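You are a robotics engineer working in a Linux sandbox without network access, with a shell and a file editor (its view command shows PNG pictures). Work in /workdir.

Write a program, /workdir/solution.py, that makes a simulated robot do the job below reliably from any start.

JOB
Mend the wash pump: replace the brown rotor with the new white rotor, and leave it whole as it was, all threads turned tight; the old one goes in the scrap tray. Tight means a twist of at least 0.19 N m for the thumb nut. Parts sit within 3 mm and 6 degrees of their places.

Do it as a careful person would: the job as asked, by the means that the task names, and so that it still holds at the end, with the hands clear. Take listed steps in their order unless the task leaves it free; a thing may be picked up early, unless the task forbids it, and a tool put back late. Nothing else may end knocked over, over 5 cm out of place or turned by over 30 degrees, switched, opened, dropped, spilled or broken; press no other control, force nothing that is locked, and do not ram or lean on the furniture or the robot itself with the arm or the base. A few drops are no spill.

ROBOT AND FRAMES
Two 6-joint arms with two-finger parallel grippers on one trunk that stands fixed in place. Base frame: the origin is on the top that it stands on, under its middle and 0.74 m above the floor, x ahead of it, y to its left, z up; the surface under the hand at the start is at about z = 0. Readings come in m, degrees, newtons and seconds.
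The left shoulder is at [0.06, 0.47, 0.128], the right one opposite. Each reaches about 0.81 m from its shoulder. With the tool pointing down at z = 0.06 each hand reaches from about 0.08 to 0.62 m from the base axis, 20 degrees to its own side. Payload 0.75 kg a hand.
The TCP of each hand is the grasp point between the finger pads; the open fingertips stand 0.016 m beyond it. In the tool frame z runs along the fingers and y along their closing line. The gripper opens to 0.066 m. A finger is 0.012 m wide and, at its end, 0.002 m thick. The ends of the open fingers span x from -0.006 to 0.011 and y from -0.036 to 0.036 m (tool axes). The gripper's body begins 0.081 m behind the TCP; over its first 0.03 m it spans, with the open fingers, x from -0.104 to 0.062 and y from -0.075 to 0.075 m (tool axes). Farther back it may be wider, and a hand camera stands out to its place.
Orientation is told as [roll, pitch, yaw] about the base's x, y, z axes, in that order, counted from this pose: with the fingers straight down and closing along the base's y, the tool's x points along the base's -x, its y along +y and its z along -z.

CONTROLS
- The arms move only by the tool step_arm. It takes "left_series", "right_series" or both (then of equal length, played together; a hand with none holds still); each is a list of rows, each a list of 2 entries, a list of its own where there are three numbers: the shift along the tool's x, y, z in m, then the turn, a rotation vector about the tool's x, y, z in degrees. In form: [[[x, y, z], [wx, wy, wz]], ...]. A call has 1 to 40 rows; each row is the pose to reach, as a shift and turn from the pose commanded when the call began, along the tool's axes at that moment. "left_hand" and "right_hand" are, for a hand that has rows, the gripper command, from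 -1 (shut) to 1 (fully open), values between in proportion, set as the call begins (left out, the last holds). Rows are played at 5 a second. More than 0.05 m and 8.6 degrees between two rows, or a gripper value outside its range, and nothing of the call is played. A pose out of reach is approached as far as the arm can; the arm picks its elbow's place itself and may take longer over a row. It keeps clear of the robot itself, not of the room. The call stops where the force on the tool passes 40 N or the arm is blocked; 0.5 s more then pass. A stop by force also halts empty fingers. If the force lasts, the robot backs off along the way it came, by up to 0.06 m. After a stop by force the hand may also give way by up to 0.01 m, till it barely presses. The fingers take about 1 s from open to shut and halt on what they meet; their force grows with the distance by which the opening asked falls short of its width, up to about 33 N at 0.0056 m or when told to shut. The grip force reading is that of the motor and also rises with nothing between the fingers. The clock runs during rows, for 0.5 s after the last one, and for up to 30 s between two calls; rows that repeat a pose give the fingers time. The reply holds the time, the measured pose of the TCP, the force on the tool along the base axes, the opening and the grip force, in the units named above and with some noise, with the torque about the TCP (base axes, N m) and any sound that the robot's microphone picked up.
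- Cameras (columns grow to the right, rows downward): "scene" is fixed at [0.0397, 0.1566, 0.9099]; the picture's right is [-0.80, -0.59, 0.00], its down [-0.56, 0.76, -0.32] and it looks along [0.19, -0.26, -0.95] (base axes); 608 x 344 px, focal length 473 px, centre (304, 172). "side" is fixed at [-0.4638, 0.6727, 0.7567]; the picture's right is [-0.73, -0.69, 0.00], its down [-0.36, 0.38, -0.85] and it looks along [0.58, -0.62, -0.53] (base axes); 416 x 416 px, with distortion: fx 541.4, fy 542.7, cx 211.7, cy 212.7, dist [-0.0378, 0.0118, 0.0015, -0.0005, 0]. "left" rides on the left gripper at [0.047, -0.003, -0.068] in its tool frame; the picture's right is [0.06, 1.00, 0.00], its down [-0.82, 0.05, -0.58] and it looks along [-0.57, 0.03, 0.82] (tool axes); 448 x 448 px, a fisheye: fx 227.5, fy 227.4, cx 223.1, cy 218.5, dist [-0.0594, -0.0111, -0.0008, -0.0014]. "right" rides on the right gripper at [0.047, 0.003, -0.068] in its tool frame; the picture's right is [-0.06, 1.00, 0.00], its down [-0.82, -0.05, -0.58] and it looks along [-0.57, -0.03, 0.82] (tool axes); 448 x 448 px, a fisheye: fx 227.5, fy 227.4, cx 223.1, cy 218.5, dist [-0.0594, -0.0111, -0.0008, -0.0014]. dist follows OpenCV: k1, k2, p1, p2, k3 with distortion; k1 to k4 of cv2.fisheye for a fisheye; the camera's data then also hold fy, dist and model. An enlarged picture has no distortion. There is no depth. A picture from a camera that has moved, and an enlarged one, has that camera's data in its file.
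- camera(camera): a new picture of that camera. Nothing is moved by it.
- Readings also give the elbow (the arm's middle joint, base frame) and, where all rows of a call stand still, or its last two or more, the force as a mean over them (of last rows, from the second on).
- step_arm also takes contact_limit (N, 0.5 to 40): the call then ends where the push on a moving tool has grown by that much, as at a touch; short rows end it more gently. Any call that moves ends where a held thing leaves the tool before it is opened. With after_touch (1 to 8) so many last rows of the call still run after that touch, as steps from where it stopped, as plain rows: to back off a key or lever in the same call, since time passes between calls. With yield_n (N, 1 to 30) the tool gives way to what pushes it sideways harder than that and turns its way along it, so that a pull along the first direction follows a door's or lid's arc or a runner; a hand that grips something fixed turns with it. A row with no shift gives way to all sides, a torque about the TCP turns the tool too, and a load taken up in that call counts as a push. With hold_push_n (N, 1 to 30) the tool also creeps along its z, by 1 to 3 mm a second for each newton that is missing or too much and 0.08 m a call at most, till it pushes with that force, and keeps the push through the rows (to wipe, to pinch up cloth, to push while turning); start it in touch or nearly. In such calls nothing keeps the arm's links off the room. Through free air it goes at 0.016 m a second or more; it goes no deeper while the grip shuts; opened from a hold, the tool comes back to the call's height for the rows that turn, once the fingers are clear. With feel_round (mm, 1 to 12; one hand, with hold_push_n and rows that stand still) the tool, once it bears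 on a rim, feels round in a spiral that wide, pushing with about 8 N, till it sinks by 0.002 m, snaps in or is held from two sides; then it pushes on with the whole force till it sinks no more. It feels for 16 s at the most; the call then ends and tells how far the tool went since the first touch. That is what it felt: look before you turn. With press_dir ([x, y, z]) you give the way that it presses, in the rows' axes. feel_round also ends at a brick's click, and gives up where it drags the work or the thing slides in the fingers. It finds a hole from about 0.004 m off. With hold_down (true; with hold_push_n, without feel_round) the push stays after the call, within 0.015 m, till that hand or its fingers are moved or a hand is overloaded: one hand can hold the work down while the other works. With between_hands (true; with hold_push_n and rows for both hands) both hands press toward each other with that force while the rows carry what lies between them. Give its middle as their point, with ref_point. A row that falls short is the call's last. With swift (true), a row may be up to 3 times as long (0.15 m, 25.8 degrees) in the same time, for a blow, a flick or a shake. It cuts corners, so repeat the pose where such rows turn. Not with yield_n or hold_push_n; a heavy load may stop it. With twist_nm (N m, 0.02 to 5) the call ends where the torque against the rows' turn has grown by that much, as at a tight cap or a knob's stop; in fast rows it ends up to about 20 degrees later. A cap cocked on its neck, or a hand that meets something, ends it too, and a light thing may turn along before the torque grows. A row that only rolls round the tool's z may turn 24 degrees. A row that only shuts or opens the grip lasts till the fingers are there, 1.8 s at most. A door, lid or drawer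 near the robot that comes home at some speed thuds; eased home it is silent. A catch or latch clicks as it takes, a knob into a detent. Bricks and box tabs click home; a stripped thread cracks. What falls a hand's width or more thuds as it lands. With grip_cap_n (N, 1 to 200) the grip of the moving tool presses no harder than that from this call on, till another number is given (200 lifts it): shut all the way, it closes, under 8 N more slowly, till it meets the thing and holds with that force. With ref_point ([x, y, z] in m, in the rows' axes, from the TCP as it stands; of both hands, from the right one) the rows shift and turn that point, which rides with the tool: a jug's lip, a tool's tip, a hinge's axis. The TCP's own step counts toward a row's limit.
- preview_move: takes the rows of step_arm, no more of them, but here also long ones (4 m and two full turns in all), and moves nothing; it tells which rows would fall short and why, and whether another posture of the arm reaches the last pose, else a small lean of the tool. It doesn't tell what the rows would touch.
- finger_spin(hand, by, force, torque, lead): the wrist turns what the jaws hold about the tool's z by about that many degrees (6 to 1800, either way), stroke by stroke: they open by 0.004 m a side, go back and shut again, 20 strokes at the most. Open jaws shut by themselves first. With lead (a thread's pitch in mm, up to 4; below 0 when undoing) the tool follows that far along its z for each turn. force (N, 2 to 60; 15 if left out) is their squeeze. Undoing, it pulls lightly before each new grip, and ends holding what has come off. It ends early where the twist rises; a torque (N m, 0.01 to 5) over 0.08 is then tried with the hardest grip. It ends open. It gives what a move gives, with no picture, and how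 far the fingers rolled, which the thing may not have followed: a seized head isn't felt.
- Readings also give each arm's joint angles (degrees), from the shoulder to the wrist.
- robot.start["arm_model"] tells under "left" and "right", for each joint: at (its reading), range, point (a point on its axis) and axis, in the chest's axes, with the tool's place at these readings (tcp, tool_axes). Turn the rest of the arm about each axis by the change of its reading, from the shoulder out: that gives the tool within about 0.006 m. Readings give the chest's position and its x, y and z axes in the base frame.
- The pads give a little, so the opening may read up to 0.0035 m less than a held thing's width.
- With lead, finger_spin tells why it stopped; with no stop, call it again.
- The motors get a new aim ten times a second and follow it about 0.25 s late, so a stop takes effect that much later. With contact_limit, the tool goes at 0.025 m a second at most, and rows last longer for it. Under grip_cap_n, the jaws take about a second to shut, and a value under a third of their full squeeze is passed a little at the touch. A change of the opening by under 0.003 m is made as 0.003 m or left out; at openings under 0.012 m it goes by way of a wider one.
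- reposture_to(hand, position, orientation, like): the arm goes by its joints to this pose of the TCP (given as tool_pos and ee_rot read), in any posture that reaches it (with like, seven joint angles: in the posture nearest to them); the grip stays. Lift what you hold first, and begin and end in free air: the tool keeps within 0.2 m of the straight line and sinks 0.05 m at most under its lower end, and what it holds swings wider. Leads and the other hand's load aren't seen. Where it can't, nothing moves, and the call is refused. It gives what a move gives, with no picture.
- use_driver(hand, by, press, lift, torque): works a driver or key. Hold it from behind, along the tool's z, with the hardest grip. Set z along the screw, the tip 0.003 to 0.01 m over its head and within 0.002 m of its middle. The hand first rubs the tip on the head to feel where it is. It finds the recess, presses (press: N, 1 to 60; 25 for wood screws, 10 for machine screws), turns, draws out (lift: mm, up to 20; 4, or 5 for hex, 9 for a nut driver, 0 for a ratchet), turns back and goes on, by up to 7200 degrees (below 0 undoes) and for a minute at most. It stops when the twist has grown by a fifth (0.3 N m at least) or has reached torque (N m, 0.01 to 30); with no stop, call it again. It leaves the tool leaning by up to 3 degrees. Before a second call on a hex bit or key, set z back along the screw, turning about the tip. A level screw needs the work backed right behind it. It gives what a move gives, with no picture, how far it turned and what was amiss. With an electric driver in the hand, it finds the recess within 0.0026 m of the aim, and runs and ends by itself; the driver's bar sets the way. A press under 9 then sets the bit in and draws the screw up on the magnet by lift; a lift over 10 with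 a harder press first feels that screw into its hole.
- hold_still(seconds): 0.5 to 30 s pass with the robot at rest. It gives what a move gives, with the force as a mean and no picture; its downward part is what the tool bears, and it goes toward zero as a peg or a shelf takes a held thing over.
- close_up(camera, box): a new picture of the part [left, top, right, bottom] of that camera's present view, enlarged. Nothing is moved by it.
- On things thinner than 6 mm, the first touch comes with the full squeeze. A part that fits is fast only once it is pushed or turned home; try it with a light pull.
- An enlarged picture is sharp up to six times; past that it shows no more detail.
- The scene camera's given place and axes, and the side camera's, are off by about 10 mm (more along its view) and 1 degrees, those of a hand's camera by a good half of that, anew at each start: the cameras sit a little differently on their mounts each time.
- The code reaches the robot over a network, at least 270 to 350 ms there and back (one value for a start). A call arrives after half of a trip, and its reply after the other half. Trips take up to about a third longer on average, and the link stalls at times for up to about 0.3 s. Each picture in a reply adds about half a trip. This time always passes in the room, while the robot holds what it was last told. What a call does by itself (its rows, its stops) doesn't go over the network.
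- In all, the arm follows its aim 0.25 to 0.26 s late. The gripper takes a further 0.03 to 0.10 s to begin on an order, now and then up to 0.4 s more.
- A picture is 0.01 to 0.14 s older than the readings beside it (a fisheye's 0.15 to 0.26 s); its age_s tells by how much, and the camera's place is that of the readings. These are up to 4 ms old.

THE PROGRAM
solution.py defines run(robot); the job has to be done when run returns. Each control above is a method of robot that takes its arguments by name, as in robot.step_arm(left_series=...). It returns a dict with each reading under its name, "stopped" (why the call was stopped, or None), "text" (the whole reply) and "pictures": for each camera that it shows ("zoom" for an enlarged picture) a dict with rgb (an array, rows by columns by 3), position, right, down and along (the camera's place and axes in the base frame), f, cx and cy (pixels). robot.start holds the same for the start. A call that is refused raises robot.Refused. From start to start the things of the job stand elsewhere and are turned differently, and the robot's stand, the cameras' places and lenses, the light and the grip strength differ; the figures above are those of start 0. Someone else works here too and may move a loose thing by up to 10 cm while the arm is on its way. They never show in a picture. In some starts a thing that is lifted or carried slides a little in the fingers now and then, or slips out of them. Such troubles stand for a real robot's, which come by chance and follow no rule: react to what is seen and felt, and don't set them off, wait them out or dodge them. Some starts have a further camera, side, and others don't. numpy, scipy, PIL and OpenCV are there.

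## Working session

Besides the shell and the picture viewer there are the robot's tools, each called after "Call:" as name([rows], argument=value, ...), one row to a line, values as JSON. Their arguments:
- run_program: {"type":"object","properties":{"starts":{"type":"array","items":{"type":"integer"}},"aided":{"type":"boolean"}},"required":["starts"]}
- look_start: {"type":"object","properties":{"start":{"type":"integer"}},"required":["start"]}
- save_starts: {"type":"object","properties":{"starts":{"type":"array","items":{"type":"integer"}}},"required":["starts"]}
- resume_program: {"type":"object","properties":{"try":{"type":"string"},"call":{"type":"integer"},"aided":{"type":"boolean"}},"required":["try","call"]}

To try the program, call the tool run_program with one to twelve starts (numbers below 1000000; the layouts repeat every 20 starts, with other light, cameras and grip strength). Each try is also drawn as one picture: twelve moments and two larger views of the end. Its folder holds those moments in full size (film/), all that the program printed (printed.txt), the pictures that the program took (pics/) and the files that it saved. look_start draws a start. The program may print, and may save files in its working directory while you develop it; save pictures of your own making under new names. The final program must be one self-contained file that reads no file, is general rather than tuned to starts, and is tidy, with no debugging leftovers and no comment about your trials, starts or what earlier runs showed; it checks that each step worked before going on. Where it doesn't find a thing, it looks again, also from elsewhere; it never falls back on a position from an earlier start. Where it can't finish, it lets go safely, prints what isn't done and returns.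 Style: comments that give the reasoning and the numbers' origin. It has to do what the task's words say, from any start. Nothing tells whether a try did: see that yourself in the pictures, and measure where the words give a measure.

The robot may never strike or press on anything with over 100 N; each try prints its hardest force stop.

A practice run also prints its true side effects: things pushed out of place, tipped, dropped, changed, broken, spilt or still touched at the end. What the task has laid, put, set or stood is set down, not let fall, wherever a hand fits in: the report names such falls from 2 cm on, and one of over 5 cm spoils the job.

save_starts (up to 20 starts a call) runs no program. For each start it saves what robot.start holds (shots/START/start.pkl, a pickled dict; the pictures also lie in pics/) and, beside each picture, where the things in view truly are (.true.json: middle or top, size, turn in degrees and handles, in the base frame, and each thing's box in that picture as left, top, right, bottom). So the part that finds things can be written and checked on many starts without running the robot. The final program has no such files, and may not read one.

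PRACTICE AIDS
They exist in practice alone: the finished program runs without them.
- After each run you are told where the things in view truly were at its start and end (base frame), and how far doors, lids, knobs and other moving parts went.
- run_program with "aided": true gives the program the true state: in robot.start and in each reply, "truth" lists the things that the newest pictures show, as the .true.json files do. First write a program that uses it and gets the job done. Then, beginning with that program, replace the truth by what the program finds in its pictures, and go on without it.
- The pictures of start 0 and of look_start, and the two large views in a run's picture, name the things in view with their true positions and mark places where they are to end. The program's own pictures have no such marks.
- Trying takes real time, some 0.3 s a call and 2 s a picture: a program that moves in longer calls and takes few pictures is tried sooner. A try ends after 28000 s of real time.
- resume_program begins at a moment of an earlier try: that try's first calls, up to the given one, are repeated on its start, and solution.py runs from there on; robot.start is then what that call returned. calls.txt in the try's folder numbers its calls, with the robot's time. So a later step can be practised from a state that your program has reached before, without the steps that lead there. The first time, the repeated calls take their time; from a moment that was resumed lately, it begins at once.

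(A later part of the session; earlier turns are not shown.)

```bash
cd /workdir && cat src/70_mend.py
```

```text
# ---------------------------------------------------------------------------
# The job.
# ---------------------------------------------------------------------------

STROKE = 300.0    # of the wrist's 340 degrees
PITCH = 1.0       # the studs are M6
NUT_DOWN = 90.0   # the height of a nut's foot on the housing
NUT_WAIST = 3.0   # on a stud the fingertips go this near a nut's foot: the pads are wider farther up
TIGHT = 0.3       # N m: the 0.19 asked for, and three times the noise of the reading


def opening(girth):
    return min(66.0, girth + 11)


class Repair(Crew):

    def __init__(self, robot):
        super().__init__(robot)
        self.nuts = [Nut("first thumb nut"), Nut("second thumb nut")]
        self.housing, self.ring = Housing("housing"), Ring("diffuser ring")
        self.old_rotor, self.new_rotor = Rotor("brown rotor", "tan"), Rotor("white rotor", "white", "black")
        self.bench.things += self.nuts + [self.housing, self.ring, self.old_rotor, self.new_rotor]
        self.tray = None
        self.failed_holds = []   # since the last grasp that worked
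        for nut, stud in zip(self.nuts, STUDS):
            nut.stud, nut.twist = stud, 0.0

    # --- finding parts ---

    def seat_of(self, part):
        return self.motor.pose @ pose((0, getattr(part, "stud", 0), part.seat))

    def on_pump(self, part):
        return np.abs(carry(inverse(self.plate.pose), part.middle)[:2]).max() < 70 and part.middle[2] > 45

    def on_stud(self, part):
        return isinstance(part, Nut) and part.stands and length((part.middle - self.seat_of(part)[:3, 3])[:2]) < 3

    def able(self, part):
        """The arms that can bring a part where it belongs; the left first, since it has the bare side of the bench.

        The right arm alone reaches the tray. A hand can point straight down up to 545 from
        its shoulder, and a rotor may be held aslant, which adds 100.
        """
        seat, reach = self.seat_of(part)[:3, 3], 645 if isinstance(part, Rotor) else 545
        arms = [arm for arm in (self.left, self.right) if length((seat - arm.shoulder)[:2]) < reach]
        return [self.right] if part is self.old_rotor else arms or [self.nearer_arm(seat)]

    def arm_for(self, part, place):
        """The nearer arm, unless only the other is able and gets there without stretching or reaching past the mast."""
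        able, nearer = self.able(part), self.nearer_arm(place)
        if length((place - self.plate.pose[:3, 3])[:2]) < 60:
            return able[0]
        past_mast = distances(self.mast.pose[None, :3, 3], [(*able[0].shoulder[:2], *place[:2], 80, -99, 99)])[0] < 0
        return nearer if nearer in able or past_mast or length((place - able[0].shoulder)[:2]) > 560 else able[0]

    def recheck(self, arm, part):
        if self.on_pump(part):
            self.see_pump(arm)
        tilt = 1 if part.stands else 4
        return self.sight(arm, part, [4, 4, 3, tilt, tilt, 4], depths=(0, -5, 5))

    def spots(self, picture, part):
        """Where a part's colour shows, except on its twin, the mast and the leaflet; what lies just before these comes last."""
        tall, eye = (self.mast, self.leaflet), picture.pose[:3, 3]
        spots, low = spots_like(picture, part, self.bench.tops(tall)), self.bench.known(tall)
        for twin in self.bench.known([part]):
            if type(twin) is type(part):
                spots = spots[np.linalg.norm((spots - twin.middle)[:, :2], axis=1) > 1.3 * part.radius]
        spots = spots[~self.bench.hides(spots, eye, low, 0)]
        behind = eye + (spots - eye) * (eye[2] - 1) / (eye[2] - spots[:, 2:])   # where their rays meet the bench
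        return spots[np.argsort(self.bench.hides(behind, eye, low, 0), kind="stable")]

    def judge(self, arm, picture, part, guesses):
        """Fit guesses and give each a worth: edges that match, less those that do not, weighed by the colour inside."""
        colours, fits = part.colours(picture), []
        for guess in guesses:
            on_end = abs(guess[2, 2]) > 0.999
            fit = self.fit(arm, picture, part, guess, [6, 6, 4] + ([1, 1, 10] if on_end else [8, 8, 8]), 30)
            inside, seen = picture.read(colours, carry(fit.pose, part.skin(-3)))
            fit.colour = (inside * seen).sum() / max(1, seen.sum())
            fit.worth = fit.count * (2 - 1 / max(fit.share * (1 + fit.colour) / 2, 0.01)) * (1.15 if on_end else 1)
            fits.append(fit)
        return fits

    def candidates(self, arm, picture, part, guesses):
        """The few best fits that differ. If none is good, the part may lean on something, so more attitudes are tried."""
        fits = self.judge(arm, picture, part, guesses)
        best = max(fits, key=lambda fit: fit.count)
        if 0.3 < best.share < 0.75:
            fits += self.judge(arm, picture, part, part.tipped(best.pose))
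        fits = sorted([fit for fit in fits if fit.share > 0.4 and fit.count >= 20 and fit.colour > 0.15], key=lambda fit: -fit.worth)
        return [fits[k] for k in part.distinct([fit.pose for fit in fits], 4)]

    def identify(self, arm, part, place, guesses=None):
        """Whether the part lies near a place, as seen from two sides; if so its pose is noted."""
        self.look_at(arm, place, 160)
        if guesses:
            self.see_pump(arm)
        else:
            spots = self.spots(arm.picture(), part)
            misses = np.linalg.norm((spots - place)[:, :2], axis=1)
            if not (misses < 45).any():
                return False
            place = spots[np.argmin(misses)]
        picture = arm.picture(box_about(place, part.span + 22))
        guesses = guesses or likely_poses(picture, part, place, np.unique([0, place[2] - part.heart]))
        firsts = self.candidates(arm, picture, part, guesses)
        if not firsts:
            return False
        place = carry(firsts[0].pose, part.heart * UP)
        self.look_at(arm, place, 160, 75, 80)
        seconds = self.judge(arm, arm.picture(box_about(place, part.span + 22)), part, [fit.pose for fit in firsts])
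        note("identify", part.name, place, *[f"| t{tilt_of(a.pose):.0f} y{yaw_of(a.pose):.0f} z{a.pose[2, 3]:.0f} {a.share:.2f}/{b.share:.2f} c{a.colour:.2f}/{b.colour:.2f} {a.worth + b.worth:.0f}" for a, b in zip(firsts, seconds)])
        first, second = max(zip(firsts, seconds), key=lambda pair: pair[0].worth + pair[1].worth)
        if first.worth + second.worth < 0 or second.count < 20:
            return False
        part.pose = second.pose
        return True

    def search(self, part):
        """Ever more poses at which a part seems to be: as last seen, in its seat, near where it was lost, anywhere."""
        if part.pose is not None:
            yield
            part.lose()
        tried = []
        if part.lost_at is not None:
            arm, seat = self.use(self.arm_for(part, part.lost_at)), self.seat_of(part)
            in_seat = [raised(seat, up) for up in np.arange(0, part.entry + 5, 8)]
            if length((part.lost_at - seat[:3, 3])[:2]) < 40 and self.identify(arm, part, carry(seat, part.heart * UP), in_seat):
                yield
                part.pose = None
            self.overlook(self.use(arm), part.lost_at)
        for picture in self.wide_pictures():
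            spots = [spot for spot in self.spots(picture, part) if all(length((spot - old)[:2]) > 20 for old in tried)]
            for spot in [spot for spot in spots if 170 < length(self.arm_for(part, spot).shoulder - spot) < 680][:3]:
                tried.append(spot)
                if self.identify(self.use(self.arm_for(part, spot)), part, spot):
                    yield
                    part.pose = None

    def find(self, part):
        """Bring an arm over a part and measure where it is now. Gives that arm."""
        for _ in self.search(part):
            arm = self.use(self.arm_for(part, part.middle))
            self.look_at(arm, part.top)
            if self.recheck(arm, part):
                if not self.on_pump(part):
                    self.survey(arm)
                return arm
        raise Trouble(f"the {part.name} is nowhere to be seen")

    # --- picking up and setting down ---

    def clearance(self, tool, part):
        """How far a hand has to rise for its fingertips to be well over a part."""
        return part.top[2] - carry(tool, (0, 0, TIP))[2] + 16

    def poses_for(self, arm, goal, hold, exact=False, wound=0.0):
        """The tool's poses that bring a part to a goal; unless exact, at any spin of the part."""
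        if exact:
            return [goal @ hold]
        natural = arm.outward(goal[:3, 3]) + wound - arm.wound(goal @ hold)
        return [goal @ upright((0, 0, 0), natural + spin) @ hold for spin in SPINS]

    def untried(self, tool):
        return all(length(gap(tool, failed)) > 14 for failed in self.failed_holds)

    def plan_hold(self, arm, part, goal):
        """How to take a part that stands, so that the hand has room both where it is and where it has to go."""
        best, most = None, -ROOM
        width, lift = opening(part.girth), part.entry + 35
        natural = arm.outward(part.middle) - yaw_of(part.pose)
        spins = [0, 180, 30, -30, 150, -150, 90, -90] if part is self.housing else [natural + spin for spin in SPINS]
        for lean in LEANS:
            for spin in spins:
                hold = part.hold(lean, spin)
                room = self.choose(arm, filter(self.untried, [part.level @ hold]), width, [part], lift)[1]
                if goal is not None and room > most:
                    room = min(room, self.choose(arm, self.poses_for(arm, goal, hold, part.symmetry), width, [part], lift)[1])
                if room > most + 0.5:
                    best, most = part.level @ hold, room
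                if most >= ROOM:
                    return best
        return self.plan_hold(arm, part, None) if best is None and goal is not None else best

    def plan_righting(self, arm, part):
        """How to take a fallen part, and its width there. The hand slants toward its top, so that slanting the other way stands it up.

        That turns it by a right angle at most, so a part on its head is first laid on its side.
        One that is hemmed in is taken wherever the fingers fit, to be put down in the open.
        """
        def tools(point, girth, endwise):
            for lean, spin in product((90, -90) if endwise else leans, SPINS):
                hold = part.hold(lean, level + spin + 180 * (lean > 0), point, endwise)
                if tilt_of(part.pose @ hold) > 180 - SLANT:
                    short = max(0.0, 2.5 - lowest_tip(part.pose @ hold, opening(girth)))
                    tool = raised(part.pose @ hold, short)
                    closes = distances(carry(hold, hand_points(girth + 3)), part.solids).min() > 0   # on nothing else of it
                    if short < 6 and closes and self.untried(tool) and arm.reaches(tool @ pose((0, 0, -90))):
                        yield tool

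        leans = sorted(range(-180, 181, 4), key=lambda lean: (max(abs(lean), 36), abs(abs(lean) - tilt_of(part.pose) / 2)))
        level = np.degrees(np.arctan2(part.pose[2, 1], part.pose[2, 0]))   # at this spin the fingers close along a level line
        best, most = None, -ROOM
        for point, girth, endwise in [(None, part.girth, False)] + part.spare_grips:
            tool, room = self.choose(arm, tools(point, girth, endwise), opening(girth), lift=60, enough=2)
            if room > most:
                best, most = (tool, girth), room
            if most > 0.5:
                break
        if best is None:
            raise Trouble(f"there is no room to take the {part.name}")
        return best

    def straddle(self, arm, part, tool, girth):
        """Bring the open fingers round a part, with a last look on the way in case it has been moved."""
        back = UP if part.stands else tool[:3, 2] / tool[2, 2]   # a fallen part may overhang the place where it is taken
        over = shifted(tool, self.clearance(tool, part) * back)
        arm.fingers(opening(girth))
        self.travel(arm, over)
        arm.settle(over, 2.5, 4)
        before = part.middle
        if not self.recheck(arm, part):
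            raise Trouble(f"the {part.name} is no longer where it was")
        tool = shifted(tool, part.middle - before)
        arm.glide(tool)
        arm.settle(tool)

    def grasp(self, arm, part, girth):
        arm.fingers(0)
        if not girth - 5 < arm.width < girth + 1.7:   # the pads give a little
            raise Trouble(f"the fingers have not closed on the {part.name}")
        arm.held, arm.held_width, part.grip = part, arm.width, inverse(arm.tool) @ part.pose

    def lift(self, arm, part):
        """Draw a part straight up till it is free of its guides, and see how it sits in the fingers."""
        start = arm.tool
        for height in (12, part.entry + 22) if self.on_pump(part) else (25,):
            arm.glide(raised(start, height))
            if arm.tool[2, 3] < start[2, 3] + height - 9:
                arm.glide(start)
                self.release(arm, part)
                raise Trouble(f"the {part.name} does not come free")
        self.feel(arm)

    def feel(self, arm):
        """Measure how the held part sits in the fingers, where it may have slid or swung."""
        part = arm.held
        if not (self.sight(arm, part, [2, 2, 4, 3, 3, 2], 40, (0, 6, 12)) or self.sight(arm, part, [4, 4, 6, 12, 12, 6], 70, (0, 8, 16))):
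            return False
        part.grip = inverse(arm.tool) @ part.pose
        return True

    def release(self, arm, part):
        arm.held = None
        arm.fingers(opening(max(part.girth, arm.width)))
        arm.glide(raised(arm.tool, self.clearance(arm.tool, part) + 2), 30)

    def set_down(self, arm, tool):
        """Lower the held part to where the tool's pose puts it on a flat top, and let go."""
        def bottom(tool):
            return carry(tool @ part.grip, part.skin())[:, 2].min()

        part = arm.held
        goal, floor = tool @ part.grip, bottom(tool)
        self.travel(arm, raised(tool, 35))
        self.feel(arm)
        if tilt_of(tool @ part.grip) > tilt_of(goal) + 8:
            raise Trouble(f"the {part.name} has swung in the fingers")
        tool = raised(tool, floor - bottom(tool))
        arm.move(raised(tool, 14), speed=60)
        arm.settle(raised(tool, 10), 3, 2.5)
        arm.glide(raised(tool, -4), 12)
        if bottom(arm.tool) > floor + 7:
            raise Trouble(f"something is in the way under the {part.name}")
        self.release(arm, part)
        if tilt_of(goal) > 5:   # it has toppled one way or the other
            self.look_at(arm, part.middle, 200)
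            part.lose()

    def parking(self, arm):
        """The middle of where an arm puts parts down: between the pump and its shoulder."""
        pump = self.plate.pose[:3, 3]
        return pump + 170 * unit((arm.shoulder + (150, 0, 0) - pump) * (1, 1, 0))

    def park(self, arm):
        """Put the held part on bare bench where an able arm can take it, upright if the grip allows."""
        part, able = arm.held, self.able(arm.held)
        near = self.parking(arm) if arm in able else np.array([280.0, 0, 0])   # both arms reach there
        for margin, slant in product((35, 12), (SLANT - 2, SLANT - 8, 25, 10)):
            places = [place for place in self.bench.free_places(part, near, margin)
                      if 200 < length(place - arm.shoulder) < 640 and place[0] > 60 and self.arm_for(part, place) in able]
            hold = part.landing(slant) @ inverse(part.grip)
            for place in places[:120:1 if part.lean < 10 else 3]:
                tools = self.poses_for(arm, upright(place), hold)
                if part.stands:   # unturned, it can be put back just as it was taken
                    tools = [upright(place, yaw_of(part.pose)) @ hold] + ([] if part.symmetry and slant > 30 else tools)
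                enough = np.clip(lowest_tip(tools[0], opening(arm.width)) - 0.5, 0, ROOM)
                tool, room = self.choose(arm, tools, opening(arm.width), lift=60, enough=enough)
                if room >= enough:
                    return self.set_down(arm, tool)
        raise Trouble(f"there is no free place for the {part.name}")

    def seat(self, arm, wound=0.0):
        """Lower the held part into the pump, with the wrist wound as asked where the part's spin is free.

        Tells whether that can be done as the part is held.
        """
        part = arm.held
        options = self.poses_for(arm, self.seat_of(part), inverse(part.grip), part.symmetry, wound)
        tool, room = self.choose(arm, options, opening(part.girth), lift=part.entry + 35)
        if room < -ROOM:
            return False
        spin = yaw_of(inverse(self.seat_of(part)) @ tool @ part.grip)
        self.travel(arm, raised(tool, part.entry + 32))
        for attempt in range(5):
            arm.settle(raised(tool, part.entry + 32), 3, 4)
            if not self.feel(arm):
                return False
            self.see_pump(arm)
            goal = self.seat_of(part) @ upright((0, 0, 0), spin)
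            tool = goal @ inverse(part.grip)
            if self.room(arm, tool, opening(part.girth), loaded=False) < -ROOM:
                return False
            arm.glide(raised(tool, part.entry + 5))
            arm.settle(raised(tool, part.entry + 3), 0.35, 1.5, part.grip[:3, 3])
            for height, allowed in ((part.entry - 8.5, 4.0), (-2.5, 4.5))[:1 if part.entry < 10 else 2]:
                arm.glide(raised(tool, height), 10)
                arm.shake_to(raised(tool, height))
                self.feel(arm)
                note("down", part.name, gap(part.pose, goal))
                if part.pose[2, 3] > goal[2, 3] + height + allowed:
                    break
            else:
                return True
            arm.glide(raised(tool, part.entry + 32))
        print(f"the {part.name} does not go in; taking it anew")
        return False

    def see_tray(self):
        for picture in self.wide_pictures():
            self.tray = find_tray(picture)
            if self.tray is not None:
                return True
        raise Trouble("the scrap tray is nowhere to be seen")

    def scrap(self, arm):
        """Stand the held part in the middle of the tray. Tells whether that can be done as it is held."""
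        self.see_tray()
        self.use(arm)
        tool, room = self.choose(arm, self.poses_for(arm, upright(self.tray), inverse(arm.held.grip)), lift=60)
        if room > -ROOM:
            self.set_down(arm, tool)
        return room > -ROOM

    # --- the nuts ---

    def at_nut(self, nut, yaw):
        return pointing_down(nut.pose[:3, 3] + (NUT_WAIST + TIP) * UP, yaw)

    def straddle_nut(self, arm, nut, way):
        """Bring the open fingers round a nut on its stud, ready for a stroke: way is 1 to undo, -1 to do up."""
        self.straddle(arm, nut, self.at_nut(nut, arm.outward(nut.middle) - way * STROKE / 2), nut.girth)

    def stroke(self, arm, nut, way, pace, **options):
        """Turn the nut as far as the wrist goes and look how high it is. Tells whether a twist ended the stroke."""
        by = arm.outward(nut.middle) + way * STROKE / 2 - arm.wound(arm.tool)
        by = way * np.clip(way * by, 1, 36 * pace)
        stopped = arm.roll(by, pace, 0, PITCH * by / 360, **options)
        if abs(arm.width - nut.girth + 0.8) > 2.5 or not self.sight(arm, nut, [1, 1, 2, 0.3, 0.3, 1], 0):
            raise Trouble(f"the fingers have lost the {nut.name}")
        if way < 0 and not stopped:
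            arm.drag.append(arm.reading("torque")[2])
        note("stroke", way, pace, bool(stopped), nut.pose[2, 3], carry(inverse(arm.tool), nut.middle), arm.reading("torque")[2])
        return stopped

    def swing_back(self, arm, nut, way):
        """Let go and turn back for the next stroke; the joints' friction lets the hand creep, so centre it anew."""
        yaw = arm.outward(nut.middle) - way * STROKE / 2
        arm.roll(yaw - arm.wound(arm.tool), 23, opening(nut.girth))
        miss = gap(self.at_nut(nut, yaw), arm.tool)
        if length(miss[:2]) > 1.5 or abs(miss[2]) > 2.5:
            arm.settle(self.at_nut(nut, yaw), 1.0, 2.2)

    def unscrew(self, arm, nut):
        """Turn a nut up till it is off its thread, with a stroke to spare, and keep hold of it."""
        self.straddle_nut(arm, nut, 1)
        spare = 0
        for count in range(14):
            self.stroke(arm, nut, 1, 10 if count == 0 or nut.pose[2, 3] < NUT_DOWN + 0.8 else 23)   # slowly while it may be stiff
            spare += nut.pose[2, 3] > nut.seat - 0.8
            if spare > 2:
                return self.grasp(arm, nut, nut.girth)
            self.swing_back(arm, nut, 1)
        raise Trouble(f"the {nut.name} does not come undone")

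    def tighten(self, arm, nut):
        """The last few degrees. Tells whether the twist, less the wrist's friction, has reached TIGHT.

        A nut that stands fast rolls out of the fingers unless it lies in the middle of the pads.
        """
        arm.fingers(opening(nut.girth))
        yaw = max(arm.wound(arm.tool), arm.outward(nut.middle) - STROKE / 2 + 90)
        arm.settle(self.at_nut(nut, yaw) @ pose((-PAD_MIDDLE, 0, 0)))
        arm.fingers(0)
        if arm.roll(-45, 3, twist_nm=0.7 * TIGHT):
            for _ in range(8):
                arm.roll(-3, 1.5)   # the twist grows by 0.012 N m a degree
                nut.twist = arm.reading("torque")[2] - np.median(arm.drag or [0.1])
                note("twist", nut.twist, arm.wound(arm.tool) - yaw, arm.width, carry(inverse(arm.tool), nut.middle))
                if nut.twist >= TIGHT:
                    return True
        return False

    def screw_down(self, arm, nut):
        """Turn a nut down its stud, slowly near the end, where a late stop would tear the fingers off it."""
        arm.held = None
        for _ in range(18):
            low = nut.pose[2, 3] < NUT_DOWN + 1.8
            if self.stroke(arm, nut, -1, 8 if low else 23, twist_nm=0.07 if low else 0.15) and low and self.tighten(arm, nut):
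                return self.release(arm, nut)
            self.swing_back(arm, nut, -1)
        raise Trouble(f"the {nut.name} does not come tight")

    # --- the steps ---

    def back_off(self, arm):
        """After trouble: give up a part that is gone, and get the hand up into free air."""
        if arm.has_lost:
            arm.held.lose()
            arm.held = None
        if not arm.held:
            arm.fingers(min(66, max(arm.width + 11, 36)))
        if arm.tool[2, 3] < 170:
            arm.glide(raised(arm.tool, 40), 30)

    def persist(self, attempt, troubled=False):
        """Repeat an attempt till it tells that its aim is reached, or till one trouble keeps coming back."""
        troubles = []
        for _ in range(25):
            try:
                if troubled and self.working:
                    self.back_off(self.working)
                troubled = False
                if attempt():
                    return
            except Trouble as trouble:
                troubled = True
                troubles.append(str(trouble))
                if troubles.count(str(trouble)) > 2 and not isinstance(trouble, Slip):
                    raise
                print(f"{trouble}; trying again")
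        raise Trouble("attempt after attempt has failed")

    def take(self, arm, part, goal):
        if self.on_stud(part):
            self.unscrew(arm, part)
        else:
            tool = self.plan_hold(arm, part, goal) if part.stands else None
            tool, girth = self.plan_righting(arm, part) if tool is None else (tool, part.girth)
            self.failed_holds.append(tool)
            self.straddle(arm, part, tool, girth)
            self.grasp(arm, part, girth)
            self.failed_holds.clear()
        self.lift(arm, part)

    def move_part(self, part, done, put=None, goal=None):
        """One attempt to bring a part somewhere. Tells whether it was there already.

        A part that is held askew or by the wrong arm is put down on the bench, to be taken anew.
        """
        if not self.working.held:
            arm = self.find(part)
            if done(part):
                return True
            self.take(self.use(arm), part, goal)
        arm = self.working
        well_held = arm in self.able(part) and part.lean < 40 and abs(arm.width - part.girth) < 5
        if not (put and well_held and put(arm)):
            self.park(arm)
        return False

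    def take_off(self, part):
        return self.move_part(part, lambda part: part.stands and part.pose[2, 3] < 5)

    def in_tray(self, part):
        if self.on_pump(part):
            return False
        self.overlook(self.working, part.middle)
        self.see_tray()
        return length((part.middle - self.tray)[:2]) < 55   # half the tray's width

    def throw_away(self, part):
        return self.move_part(part, self.in_tray, self.scrap, upright(self.tray))

    def seated(self, part):
        off = six_of(inverse(self.seat_of(part)) @ part.pose)
        note("check", part.name, off)
        return length(off[:2]) < 2 and off[2] < 2.5 and tilt_of(part.pose) < 3

    def put_in(self, part):
        def put(arm):
            if self.seat(arm):
                self.release(arm, part)
            return not arm.held

        return self.move_part(part, self.seated, put, self.seat_of(part))

    def screw_on(self, nut):
        def put(arm):
            if nut.lean > 6 or not self.seat(arm, STROKE / 2):   # the wrist has to turn about the stud
                return False
            self.screw_down(arm, nut)
            return True

        if self.move_part(nut, self.on_stud, put, self.seat_of(nut)):
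            self.straddle_nut(self.working, nut, -1)
            self.screw_down(self.working, nut)
        return nut.twist >= TIGHT

    def check_tight(self, nut):
        """The second nut draws the housing down further, which can slacken the first."""
        arm = self.find(nut)
        self.straddle(arm, nut, self.at_nut(nut, arm.outward(nut.middle)) @ pose((-PAD_MIDDLE, 0, 0)), nut.girth)
        tight = self.tighten(arm, nut)
        self.release(arm, nut)
        return tight

    def prepare(self):
        self.set_up()
        for part in (self.housing, self.ring, self.old_rotor):
            part.pose = self.seat_of(part)
        for nut in self.nuts:
            nut.pose = raised(self.seat_of(nut), NUT_DOWN - nut.seat)
        return True

    def find_room(self):
        arm = self.use(self.left)
        self.look_at(arm, self.parking(arm), 330, 0)
        self.see_plate(arm)
        return self.survey(arm)

    def leave(self):
        """Put down what may still be held, and take the hand away."""
        arm = self.working
        if arm and arm.held:
            self.park(arm)
        if arm:
            self.travel(arm, self.rest_pose(arm))
        return True

    def steps(self):
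        """The job in the leaflet's order: what is to be done, and an attempt at it."""
        return ([("find the pump", self.prepare), ("find the white rotor", partial(self.find, self.new_rotor)),
                 ("find the scrap tray", self.see_tray), ("find bare bench for the parts", self.find_room)]
                + [(f"take off the {part.name}", partial(self.take_off, part)) for part in self.nuts + [self.housing, self.ring]]
                + [("put the brown rotor in the scrap tray", partial(self.throw_away, self.old_rotor))]
                + [(f"put in the {part.name}", partial(self.put_in, part)) for part in (self.new_rotor, self.ring, self.housing)]
                + [(f"screw on the {nut.name}", partial(self.screw_on, nut)) for nut in self.nuts]
                + [(f"check that the {nut.name} is tight", partial(self.check_tight, nut)) for nut in self.nuts[:1]]
                + [("take the hands away", self.leave)])


def run(robot):
    repair = Repair(robot)
    steps = repair.steps()
    try:
        while steps:
            repair.persist(steps[0][1])
            steps.pop(0)
    except Trouble as trouble:
        print(f"Stopped, since {trouble}. Not done: {', '.join(name for name, _ in steps)}.")
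        with suppress(Trouble):
            repair.persist(repair.leave, troubled=True)
    else:
        print("The pump is mended; twist on the nuts: " + " and ".join(f"{nut.twist:.2f} N m" for nut in repair.nuts))
```

```bash
cd /workdir && cat src/10_geometry.py src/20_picture.py
```

```text
from contextlib import suppress
from functools import partial
from itertools import product

import cv2
import numpy as np
from scipy.spatial.transform import Rotation

# ---------------------------------------------------------------------------
# Frames. Lengths are in mm and angles in degrees; a pose is a 4 x 4 matrix.
# ---------------------------------------------------------------------------

UP = np.array([0.0, 0.0, 1.0])
FINGERS_DOWN = np.diag([-1.0, 1.0, -1.0])   # the tool's axes at roll = pitch = yaw = 0


def turn(vector):
    return cv2.Rodrigues(np.radians(np.array(vector, float)))[0]


def turn_vector(matrix):
    return Rotation.from_matrix(matrix[:3, :3]).as_rotvec(degrees=True)


def pose(place=(0, 0, 0), axes=np.eye(3)):
    matrix = np.eye(4)
    matrix[:3, :3], matrix[:3, 3] = axes, place
    return matrix


def inverse(matrix):
    return pose(-matrix[:3, :3].T @ matrix[:3, 3], matrix[:3, :3].T)


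def carry(matrix, points):
    return np.asarray(points, float) @ matrix[:3, :3].T + matrix[:3, 3]


def nudge(six):
    """The pose for a shift and a rotation vector."""
    return pose(six[:3], turn(six[3:]))


def six_of(matrix):
    return np.r_[matrix[:3, 3], turn_vector(matrix)]


def gap(target, actual):
    """The shift and the turn, in the outer frame's axes, that lead from one pose to another."""
    return np.r_[target[:3, 3] - actual[:3, 3], turn_vector(target[:3, :3] @ actual[:3, :3].T)]


def bridged(matrix, six):
    return pose(matrix[:3, 3] + six[:3], turn(six[3:]) @ matrix[:3, :3])


def pointing_down(place, yaw=0.0):
    return pose(place, turn([0, 0, yaw]) @ FINGERS_DOWN)


def shifted(matrix, by):
    return pose(matrix[:3, 3] + by, matrix[:3, :3])


def upright(place, yaw=0.0):
    return pose(place, turn([0, 0, yaw]))


def yaw_of(matrix):
    """The yaw of a part or of a tool that points down; both have y level."""
    return np.degrees(np.arctan2(-matrix[0, 1], matrix[1, 1]))


def tilt_of(matrix):
    """How far a part's axis is from upright; 180 less the slant of a tool."""
    return np.degrees(np.arccos(np.clip(matrix[2, 2], -1, 1)))


def unit(vectors):
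    vectors = np.asarray(vectors, float)
    return vectors / (np.linalg.norm(vectors, axis=-1, keepdims=True) + 1e-12)


def length(vector):
    return float(np.linalg.norm(vector))


def swing(start, end):
    """The shortest rotation that takes one direction to another."""
    axis = np.cross(start, end)
    return turn(unit(axis) * np.degrees(np.arctan2(length(axis), np.dot(start, end))))


# ---------------------------------------------------------------------------
# Pictures, and fitting a known outline to their edges.
# ---------------------------------------------------------------------------

TIP = 15.0   # how far the fingertips stand beyond the TCP

# Each edge is sought in the mix of red, green and blue that shows it best.
LIGHT, YELLOW, RED, BLUE = range(4)
MIXES = np.array([[1 / 3, 1 / 3, 1 / 3], [0.5, 0.5, -1], [1, -1, 0], [-1, 0, 1]], np.float32)


def bench_grey(rgb):
    """The colour of the grey bench, which fills much of any wide picture."""
    pixels = rgb[::3, ::3].reshape(-1, 3).astype(float)
    top = pixels.max(1)
    grey = pixels[(top > 60) & (top - pixels.min(1) < 0.2 * top)]
    return np.median(grey, axis=0) if len(grey) > 50 else np.full(3, 120.0)


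class Picture:
    """A picture in units of the bench's grey, with its lens."""

    def __init__(self, data, grey):
        self.rgb = (data["rgb"] / grey).astype(np.float32)
        self.mixes = self.rgb @ MIXES.T
        self.size = np.array(self.rgb.shape[1::-1])
        self.told = pose(1000 * np.asarray(data["position"]),
                         turn(turn_vector(np.stack([data[k] for k in ("right", "down", "along")], 1))))
        self.focal = np.array([data["f"], data.get("fy", data["f"])])
        self.centre = np.array([data["cx"], data["cy"]]) - 0.5   # pixel centres lie at halves
        self.fisheye = data["dist"] if data.get("model") == "fisheye" else None
        self.pose = self.told   # where the camera truly was, as far as that is known
        self.hand = None        # for a hand's camera: its pose in the tool's frame, and the opening

    def bend(self, angle):
        k = self.fisheye
        return angle * (1 + k[0] * angle ** 2 + k[1] * angle ** 4 + k[2] * angle ** 6 + k[3] * angle ** 8)

    def pixels(self, points):
        """Where points in the camera's frame appear."""
        points = np.asarray(points, float)
        if self.fisheye is None:
            flat = points[..., :2] / np.maximum(points[..., 2:], 1e-3)
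        else:
            out = np.linalg.norm(points[..., :2], axis=-1, keepdims=True) + 1e-9
            angle = np.arctan2(out, points[..., 2:])
            flat = points[..., :2] / out * np.where(angle < 1.3, self.bend(angle), 9.0)   # the formula folds back far out
        return flat * self.focal + self.centre

    def rays(self, pixels):
        """The directions, in the camera's frame, that pixels look along."""
        flat = (np.asarray(pixels, float) - self.centre) / self.focal
        if self.fisheye is None:
            return unit(np.concatenate([flat, np.ones_like(flat[..., :1])], -1))
        angles = np.linspace(0, 1.3, 200)
        angle = np.interp(np.linalg.norm(flat, axis=-1, keepdims=True), self.bend(angles), angles)
        return np.concatenate([unit(flat) * np.sin(angle), np.cos(angle)], -1)

    def inside(self, pixels, border=2):
        within = ((pixels >= border) & (pixels <= self.size - 1 - border)).all(-1)
        if self.fisheye is not None:   # its picture is round, and the rim's edge is no edge of a thing
            within &= np.linalg.norm(pixels - self.centre, axis=-1) < self.size[0] / 2 - border
        return within

    def sample(self, image, pixels):
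        grid = pixels.reshape(len(pixels), -1, 2).astype(np.float32)
        values = cv2.remap(image, grid[..., 0], grid[..., 1], cv2.INTER_LINEAR, borderMode=cv2.BORDER_REPLICATE)
        return values.reshape(pixels.shape[:-1] + image.shape[2:])

    def read(self, image, points):
        """An image's values at points of the room, and which of these are in view."""
        points = carry(inverse(self.pose), points)
        pixels = self.pixels(points)
        return self.sample(image, pixels), self.inside(pixels) & self.clear(points)

    def clear(self, rays):
        """Which rays pass well over the fingertips or between them."""
        if self.hand is None:
            return np.ones(rays.shape[:-1], bool)
        mount, width = self.hand
        rays = rays @ mount[:3, :3].T
        x, y, _ = np.moveaxis(mount[:3, 3] + rays * (TIP - mount[2, 3]) / np.maximum(rays[..., 2:], 1e-3), -1, 0)
        return (rays[..., 2] > 0) & ((x > 12) | (np.abs(y) < width / 2 - 5))

    def tint(self, name):
        """1 where the picture has a colour, else 0. Hues are taken relative to brightness."""
        light, _, red, blue = np.moveaxis(cv2.GaussianBlur(self.mixes, (0, 0), 0.6), -1, 0)
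        warm, red = -blue / (light + 0.03), red / (light + 0.03)
        if name == "white":
            return self.bright(light, np.abs(warm) < 0.3)
        return {"yellow": (warm > 0.7) & (red < 0.6 * warm),    # brass, the label and the tray: warm 1.2
                "red": (red > 0.45) & (red > 0.6 * warm),       # the motor's coil: red 0.8
                "tan": (warm > 0.3) & (warm < 0.9) & (red < 0.6 * warm),
                "blue": warm < -0.35,
                "black": (light < 0.45) & (np.abs(warm) < 0.4),
                "grey": (light > 0.5) & (light < 1.3) & (np.abs(warm) < 0.2) & (np.abs(red) < 0.12)
                }[name].astype(np.float32)

    def bright(self, light, hueless):
        """The new rotor's white is 1.5 times the bench around it, which is unevenly lit.

        Dark things do not count as bench. The gaps between the impeller's vanes are filled.
        """
        window = 2 * int(np.clip(55 * self.focal[0] / self.pose[2, 3], 10, 127)) + 1   # some 110 mm of the bench
        lit = np.float32(light > 0.5)
        mean = cv2.blur(light * lit, (window, window)) / (cv2.blur(lit, (window, window)) + 1e-3)
        bench = cv2.medianBlur(np.clip(100 * np.where(lit, light, mean), 0, 255).astype(np.uint8), window) / 100
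        gaps = cv2.getStructuringElement(cv2.MORPH_ELLIPSE, (window // 8 | 1,) * 2)
        return cv2.morphologyEx(np.float32(hueless & (light > np.maximum(1.1, 1.22 * bench))), cv2.MORPH_CLOSE, gaps)


# An outline is an array with a row for each edge point: its place, the edge's
# direction, the direction to the side where the mix is higher, the mix, the
# least step that counts as an edge, and 1 if either side may be the higher.

def edge_rows(points, along, higher, mix, step, either=False):
    rows = np.zeros((len(points), 12))
    rows[:, :3], rows[:, 3:6], rows[:, 6:9], rows[:, 9:] = points, along, higher, (mix, step, either)
    return rows


def line(start, end, higher, mix=LIGHT, step=0.1, either=False, spacing=2.0):
    start, end = np.array(start, float), np.array(end, float)
    count = max(2, int(length(end - start) / spacing))
    points = start + np.outer((np.arange(count) + 0.5) / count, end - start)
    return edge_rows(points, unit(end - start), higher, mix, step, either)


def circle(centre, radius, inner, mix=LIGHT, step=0.1, count=60, toward=None, span=90):
    """A level circle. inner is +1 where its inside is higher, -1 where lower, 0 if not known.

    With toward, only the arc within span degrees of that direction is given.
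    """
    angles = np.arange(count) * 2 * np.pi / count
    out = np.stack([np.cos(angles), np.sin(angles), 0 * angles], 1)
    if toward is not None:
        out = out[out[:, :2] @ unit(toward[:2]) >= np.cos(np.radians(span))]
    return edge_rows(centre + radius * out, np.cross(UP, out), -out * (inner or 1), mix, step, inner == 0)


def flanks(start, end, radius, eye, inner, mix=LIGHT, step=0.1):
    """The two sides of a rod as the eye sees them."""
    start, end = np.array(start, float), np.array(end, float)
    axis = unit(end - start)
    to_eye = eye - start - axis * (axis @ (eye - start))
    rows = [np.zeros((0, 12))]
    for side in (-1, 1) if length(to_eye) > 1.3 * radius else ():
        out = turn(axis * side * np.degrees(np.arccos(radius / length(to_eye)))) @ unit(to_eye)
        rows.append(line(start + radius * out, end + radius * out, -out * (inner or 1), mix, step, inner == 0, 1.5))
    return np.vstack(rows)


def drum(radius, low, high, eye, inner, mix=LIGHT, step=0.1, y=0.0):
    """The silhouette of an upright cylinder: the far rim of a face that shows, else its near rim."""
    to_eye = eye - (0, y, 0)
    wall = np.degrees(np.arccos(min(1.0, radius / (length(to_eye[:2]) + 1e-6))))
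    rows = [flanks((0, y, low), (0, y, high), radius, eye, inner, mix, step)]
    for z, shows in ((low, eye[2] < low), (high, eye[2] > high)):
        rows.append(circle((0, y, z), radius, inner, mix, step, int(20 + 2.5 * radius),
                           -to_eye if shows else to_eye, 180 - wall if shows else wall))
    return np.vstack(rows)


def hidden(points, eye, solids, beyond=False):
    """Which points lie behind solids, or with beyond, in front of them.

    Solids are upright slabs with round ends: (x0, y0, x1, y1, radius, low, high).
    """
    covered = np.zeros(len(points), bool)
    ray = points - eye if beyond else eye - points
    rise = np.where(np.abs(ray[:, 2]) < 1e-6, 1e-6, ray[:, 2])
    for x0, y0, x1, y1, radius, low, high in solids:
        ends = np.clip((np.array([[low], [high]]) - points[:, 2]) / rise, 0, 1)
        shares = np.linspace(ends[0], ends[1], 16)
        flat = points[:, :2] + shares[..., None] * ray[:, :2] - (x0, y0)
        spine = np.array([x1 - x0, y1 - y0], float)
        flat = flat - np.clip(flat @ spine / (spine @ spine + 1e-9), 0, 1)[..., None] * spine
        covered |= (np.linalg.norm(flat, axis=-1).min(0) < radius) & (np.abs(ends[1] - ends[0]) > 1e-4)
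    return covered


def distances(points, solids):
    """How far points lie outside solids."""
    least = np.full(len(points), np.inf)
    for x0, y0, x1, y1, radius, low, high in solids:
        flat, spine = points[:, :2] - (x0, y0), np.array([x1 - x0, y1 - y0], float)
        flat = flat - np.clip(flat @ spine / (spine @ spine + 1e-9), 0, 1)[:, None] * spine
        outside = np.stack([np.linalg.norm(flat, axis=1) - radius, np.maximum(low - points[:, 2], points[:, 2] - high)])
        least = np.minimum(least, np.linalg.norm(np.maximum(outside, 0), axis=0) + np.minimum(outside.max(0), 0))
    return least


def in_picture(picture, rows, view):
    """Pixels of an outline under the pose view, and the normals toward the higher side."""
    points = carry(view, rows[:, :3])
    pixels = picture.pixels(points)
    along = unit(picture.pixels(points + 0.1 * rows[:, 3:6] @ view[:3, :3].T) - pixels)
    higher = picture.pixels(points + 0.1 * rows[:, 6:9] @ view[:3, :3].T) - pixels
    normals = along[:, ::-1] * (1, -1)
    return pixels, normals * np.sign((normals * higher).sum(1))[:, None]


def best_shift(picture, rows, view, reach):
    """The shift in the picture, within reach pixels, that lays most of an outline on edges."""
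    pixels, normals = in_picture(picture, rows, view)
    smooth = cv2.GaussianBlur(picture.mixes, (0, 0), 1.5)
    slopes = [cv2.Sobel(smooth, cv2.CV_32F, *order, ksize=3, scale=0.5) for order in ((1, 0), (0, 1))]
    steps = np.arange(-reach, reach + 1, 2 if reach > 12 else 1)
    shifts = np.stack(np.meshgrid(steps, steps), -1).reshape(-1, 2)
    votes = np.zeros(len(shifts))
    for pixel, normal, (mix, step, either) in zip(pixels, normals, rows[:, 9:]):
        at = np.rint(pixel + shifts).astype(int)
        seen = picture.inside(at)
        x, y = at[seen].T
        rise = normal[0] * slopes[0][y, x, int(mix)] + normal[1] * slopes[1][y, x, int(mix)]
        beside = np.abs(normal[1] * slopes[0][y, x, int(mix)] - normal[0] * slopes[1][y, x, int(mix)])
        votes[seen] += np.clip(((np.abs(rise) if either else rise) - 1.5 * beside) / (2 * step), 0, 1)
    votes *= 1 - 0.1 * (shifts ** 2).sum(1) / reach ** 2   # of two like places, the nearer
    return shifts[np.argmax(votes)]


def nearest_edges(picture, rows, pixels, normals, spread):
    """How far along each normal the edge lies, and whether there is one."""
    offsets = np.arange(-2.5 * spread - 2, 2.5 * spread + 2.01, 0.5)
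    along = normals[:, ::-1] * (1, -1)
    grid = pixels[:, None] + offsets[:, None] * normals[:, None]
    values = sum(picture.sample(picture.mixes, grid + k * along[:, None]) for k in (-1, 0, 1)) / 3
    values = np.take_along_axis(values, rows[:, 9].astype(int)[:, None, None], 2)[..., 0]
    rises = (values[:, 6:] + values[:, 5:-1] - values[:, 1:-5] - values[:, :-6]) / 2
    rises = np.where(rows[:, 11:] > 0, np.abs(rises), rises) / rows[:, 10:11]
    before, here, after = rises[:, :-2], rises[:, 1:-1], rises[:, 2:]
    offsets = offsets[4:-4]
    worth = np.where((here >= before) & (here > after) & (here > 1), np.sqrt(np.abs(here)), 0)
    best = np.argmax(worth * np.exp(-0.5 * (offsets / spread) ** 2), 1)
    pick = np.arange(len(rows)), best
    vertex = 0.5 * (before[pick] - after[pick]) / np.minimum(before[pick] - 2 * here[pick] + after[pick], -1e-6)
    return offsets[best] + 0.5 * np.clip(vertex, -1, 1), worth[pick] > 0


class Fit:
    """The pose of a known outline in the camera's frame.

    outline(view) gives the edge points that can be seen under that pose. slack
    tells how far off the guess may be (shift and turn in the part's own axes,
    one standard deviation). The guess is first moved bodily by up to reach
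    pixels, then drawn to ever nearer edges by robust least squares. The true
    edges may stray from the outline by rough millimetres, as a knurl does.
    """

    def __init__(self, picture, outline, guess, slack, reach, rough):
        self.view, self.share, self.count = guess, 0.0, 0
        stray = max(1.0, rough * picture.focal[0] / length(guess[:3, 3]))
        self.doubt = np.array(slack, float)
        prior = np.diag(1 / np.maximum(self.doubt, 1e-4) ** 2)
        state = np.zeros(6)
        for spread in ([None, 8] if reach else []) + [max(spread, 1.5 * stray - 0.5) for spread in (6, 4, 3, 2, 1.5, 1, 1)]:
            rows = outline(self.view)
            pixels, normals = in_picture(picture, rows, self.view)
            seen = picture.inside(pixels, 3)
            if seen.sum() < 8:
                self.share = 0.0
                return
            rows, pixels, normals = rows[seen], pixels[seen], normals[seen]
            if spread is None:
                gaps, found = normals @ best_shift(picture, rows, self.view, reach), np.ones(len(rows), bool)
            else:
                gaps, found = nearest_edges(picture, rows, pixels, normals, spread)
            targets = pixels + gaps[:, None] * normals

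            def misses(six):
                return ((picture.pixels(carry(guess @ nudge(six), rows[:, :3])) - targets) * normals).sum(1)

            for _ in range(4):
                miss = misses(state)
                slope = np.stack([(misses(state + 1e-3 * e) - miss) / 1e-3 for e in np.eye(6)], 1)
                # Neighbouring points share their errors, so each counts as good to about a pixel.
                weight = found / (1 + (miss / (0.5 * (spread or 99))) ** 2) / (spread or 3) ** 2
                normal = slope.T @ (weight[:, None] * slope) + prior
                state = state - np.linalg.solve(normal, slope.T @ (weight * miss) + prior @ state)
            self.view = guess @ nudge(state)
            self.rows, self.targets, self.miss = rows, targets, misses(state)
            self.matched = found & (np.abs(self.miss) < 1.2 * stray)
            self.count, self.share = int(self.matched.sum()), float(self.matched.mean())
            self.covariance = np.linalg.inv(normal)
            self.doubt = np.sqrt(np.diag(self.covariance))


def best_fit(picture, outline, guess, slack, reach=0, depths=(0,), rough=0.1):
    """A fit that is sought farther afield, and from nearer and farther guesses, while too few edges match."""
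    best = Fit(picture, outline, guess, slack, 0, rough)
    for depth in depths:
        if best.share < 0.8 and (reach or depth):
            fit = Fit(picture, outline, shifted(guess, depth * unit(guess[:3, 3])), slack, reach, rough)
            best = fit if fit.share > best.share else best
    return best
```

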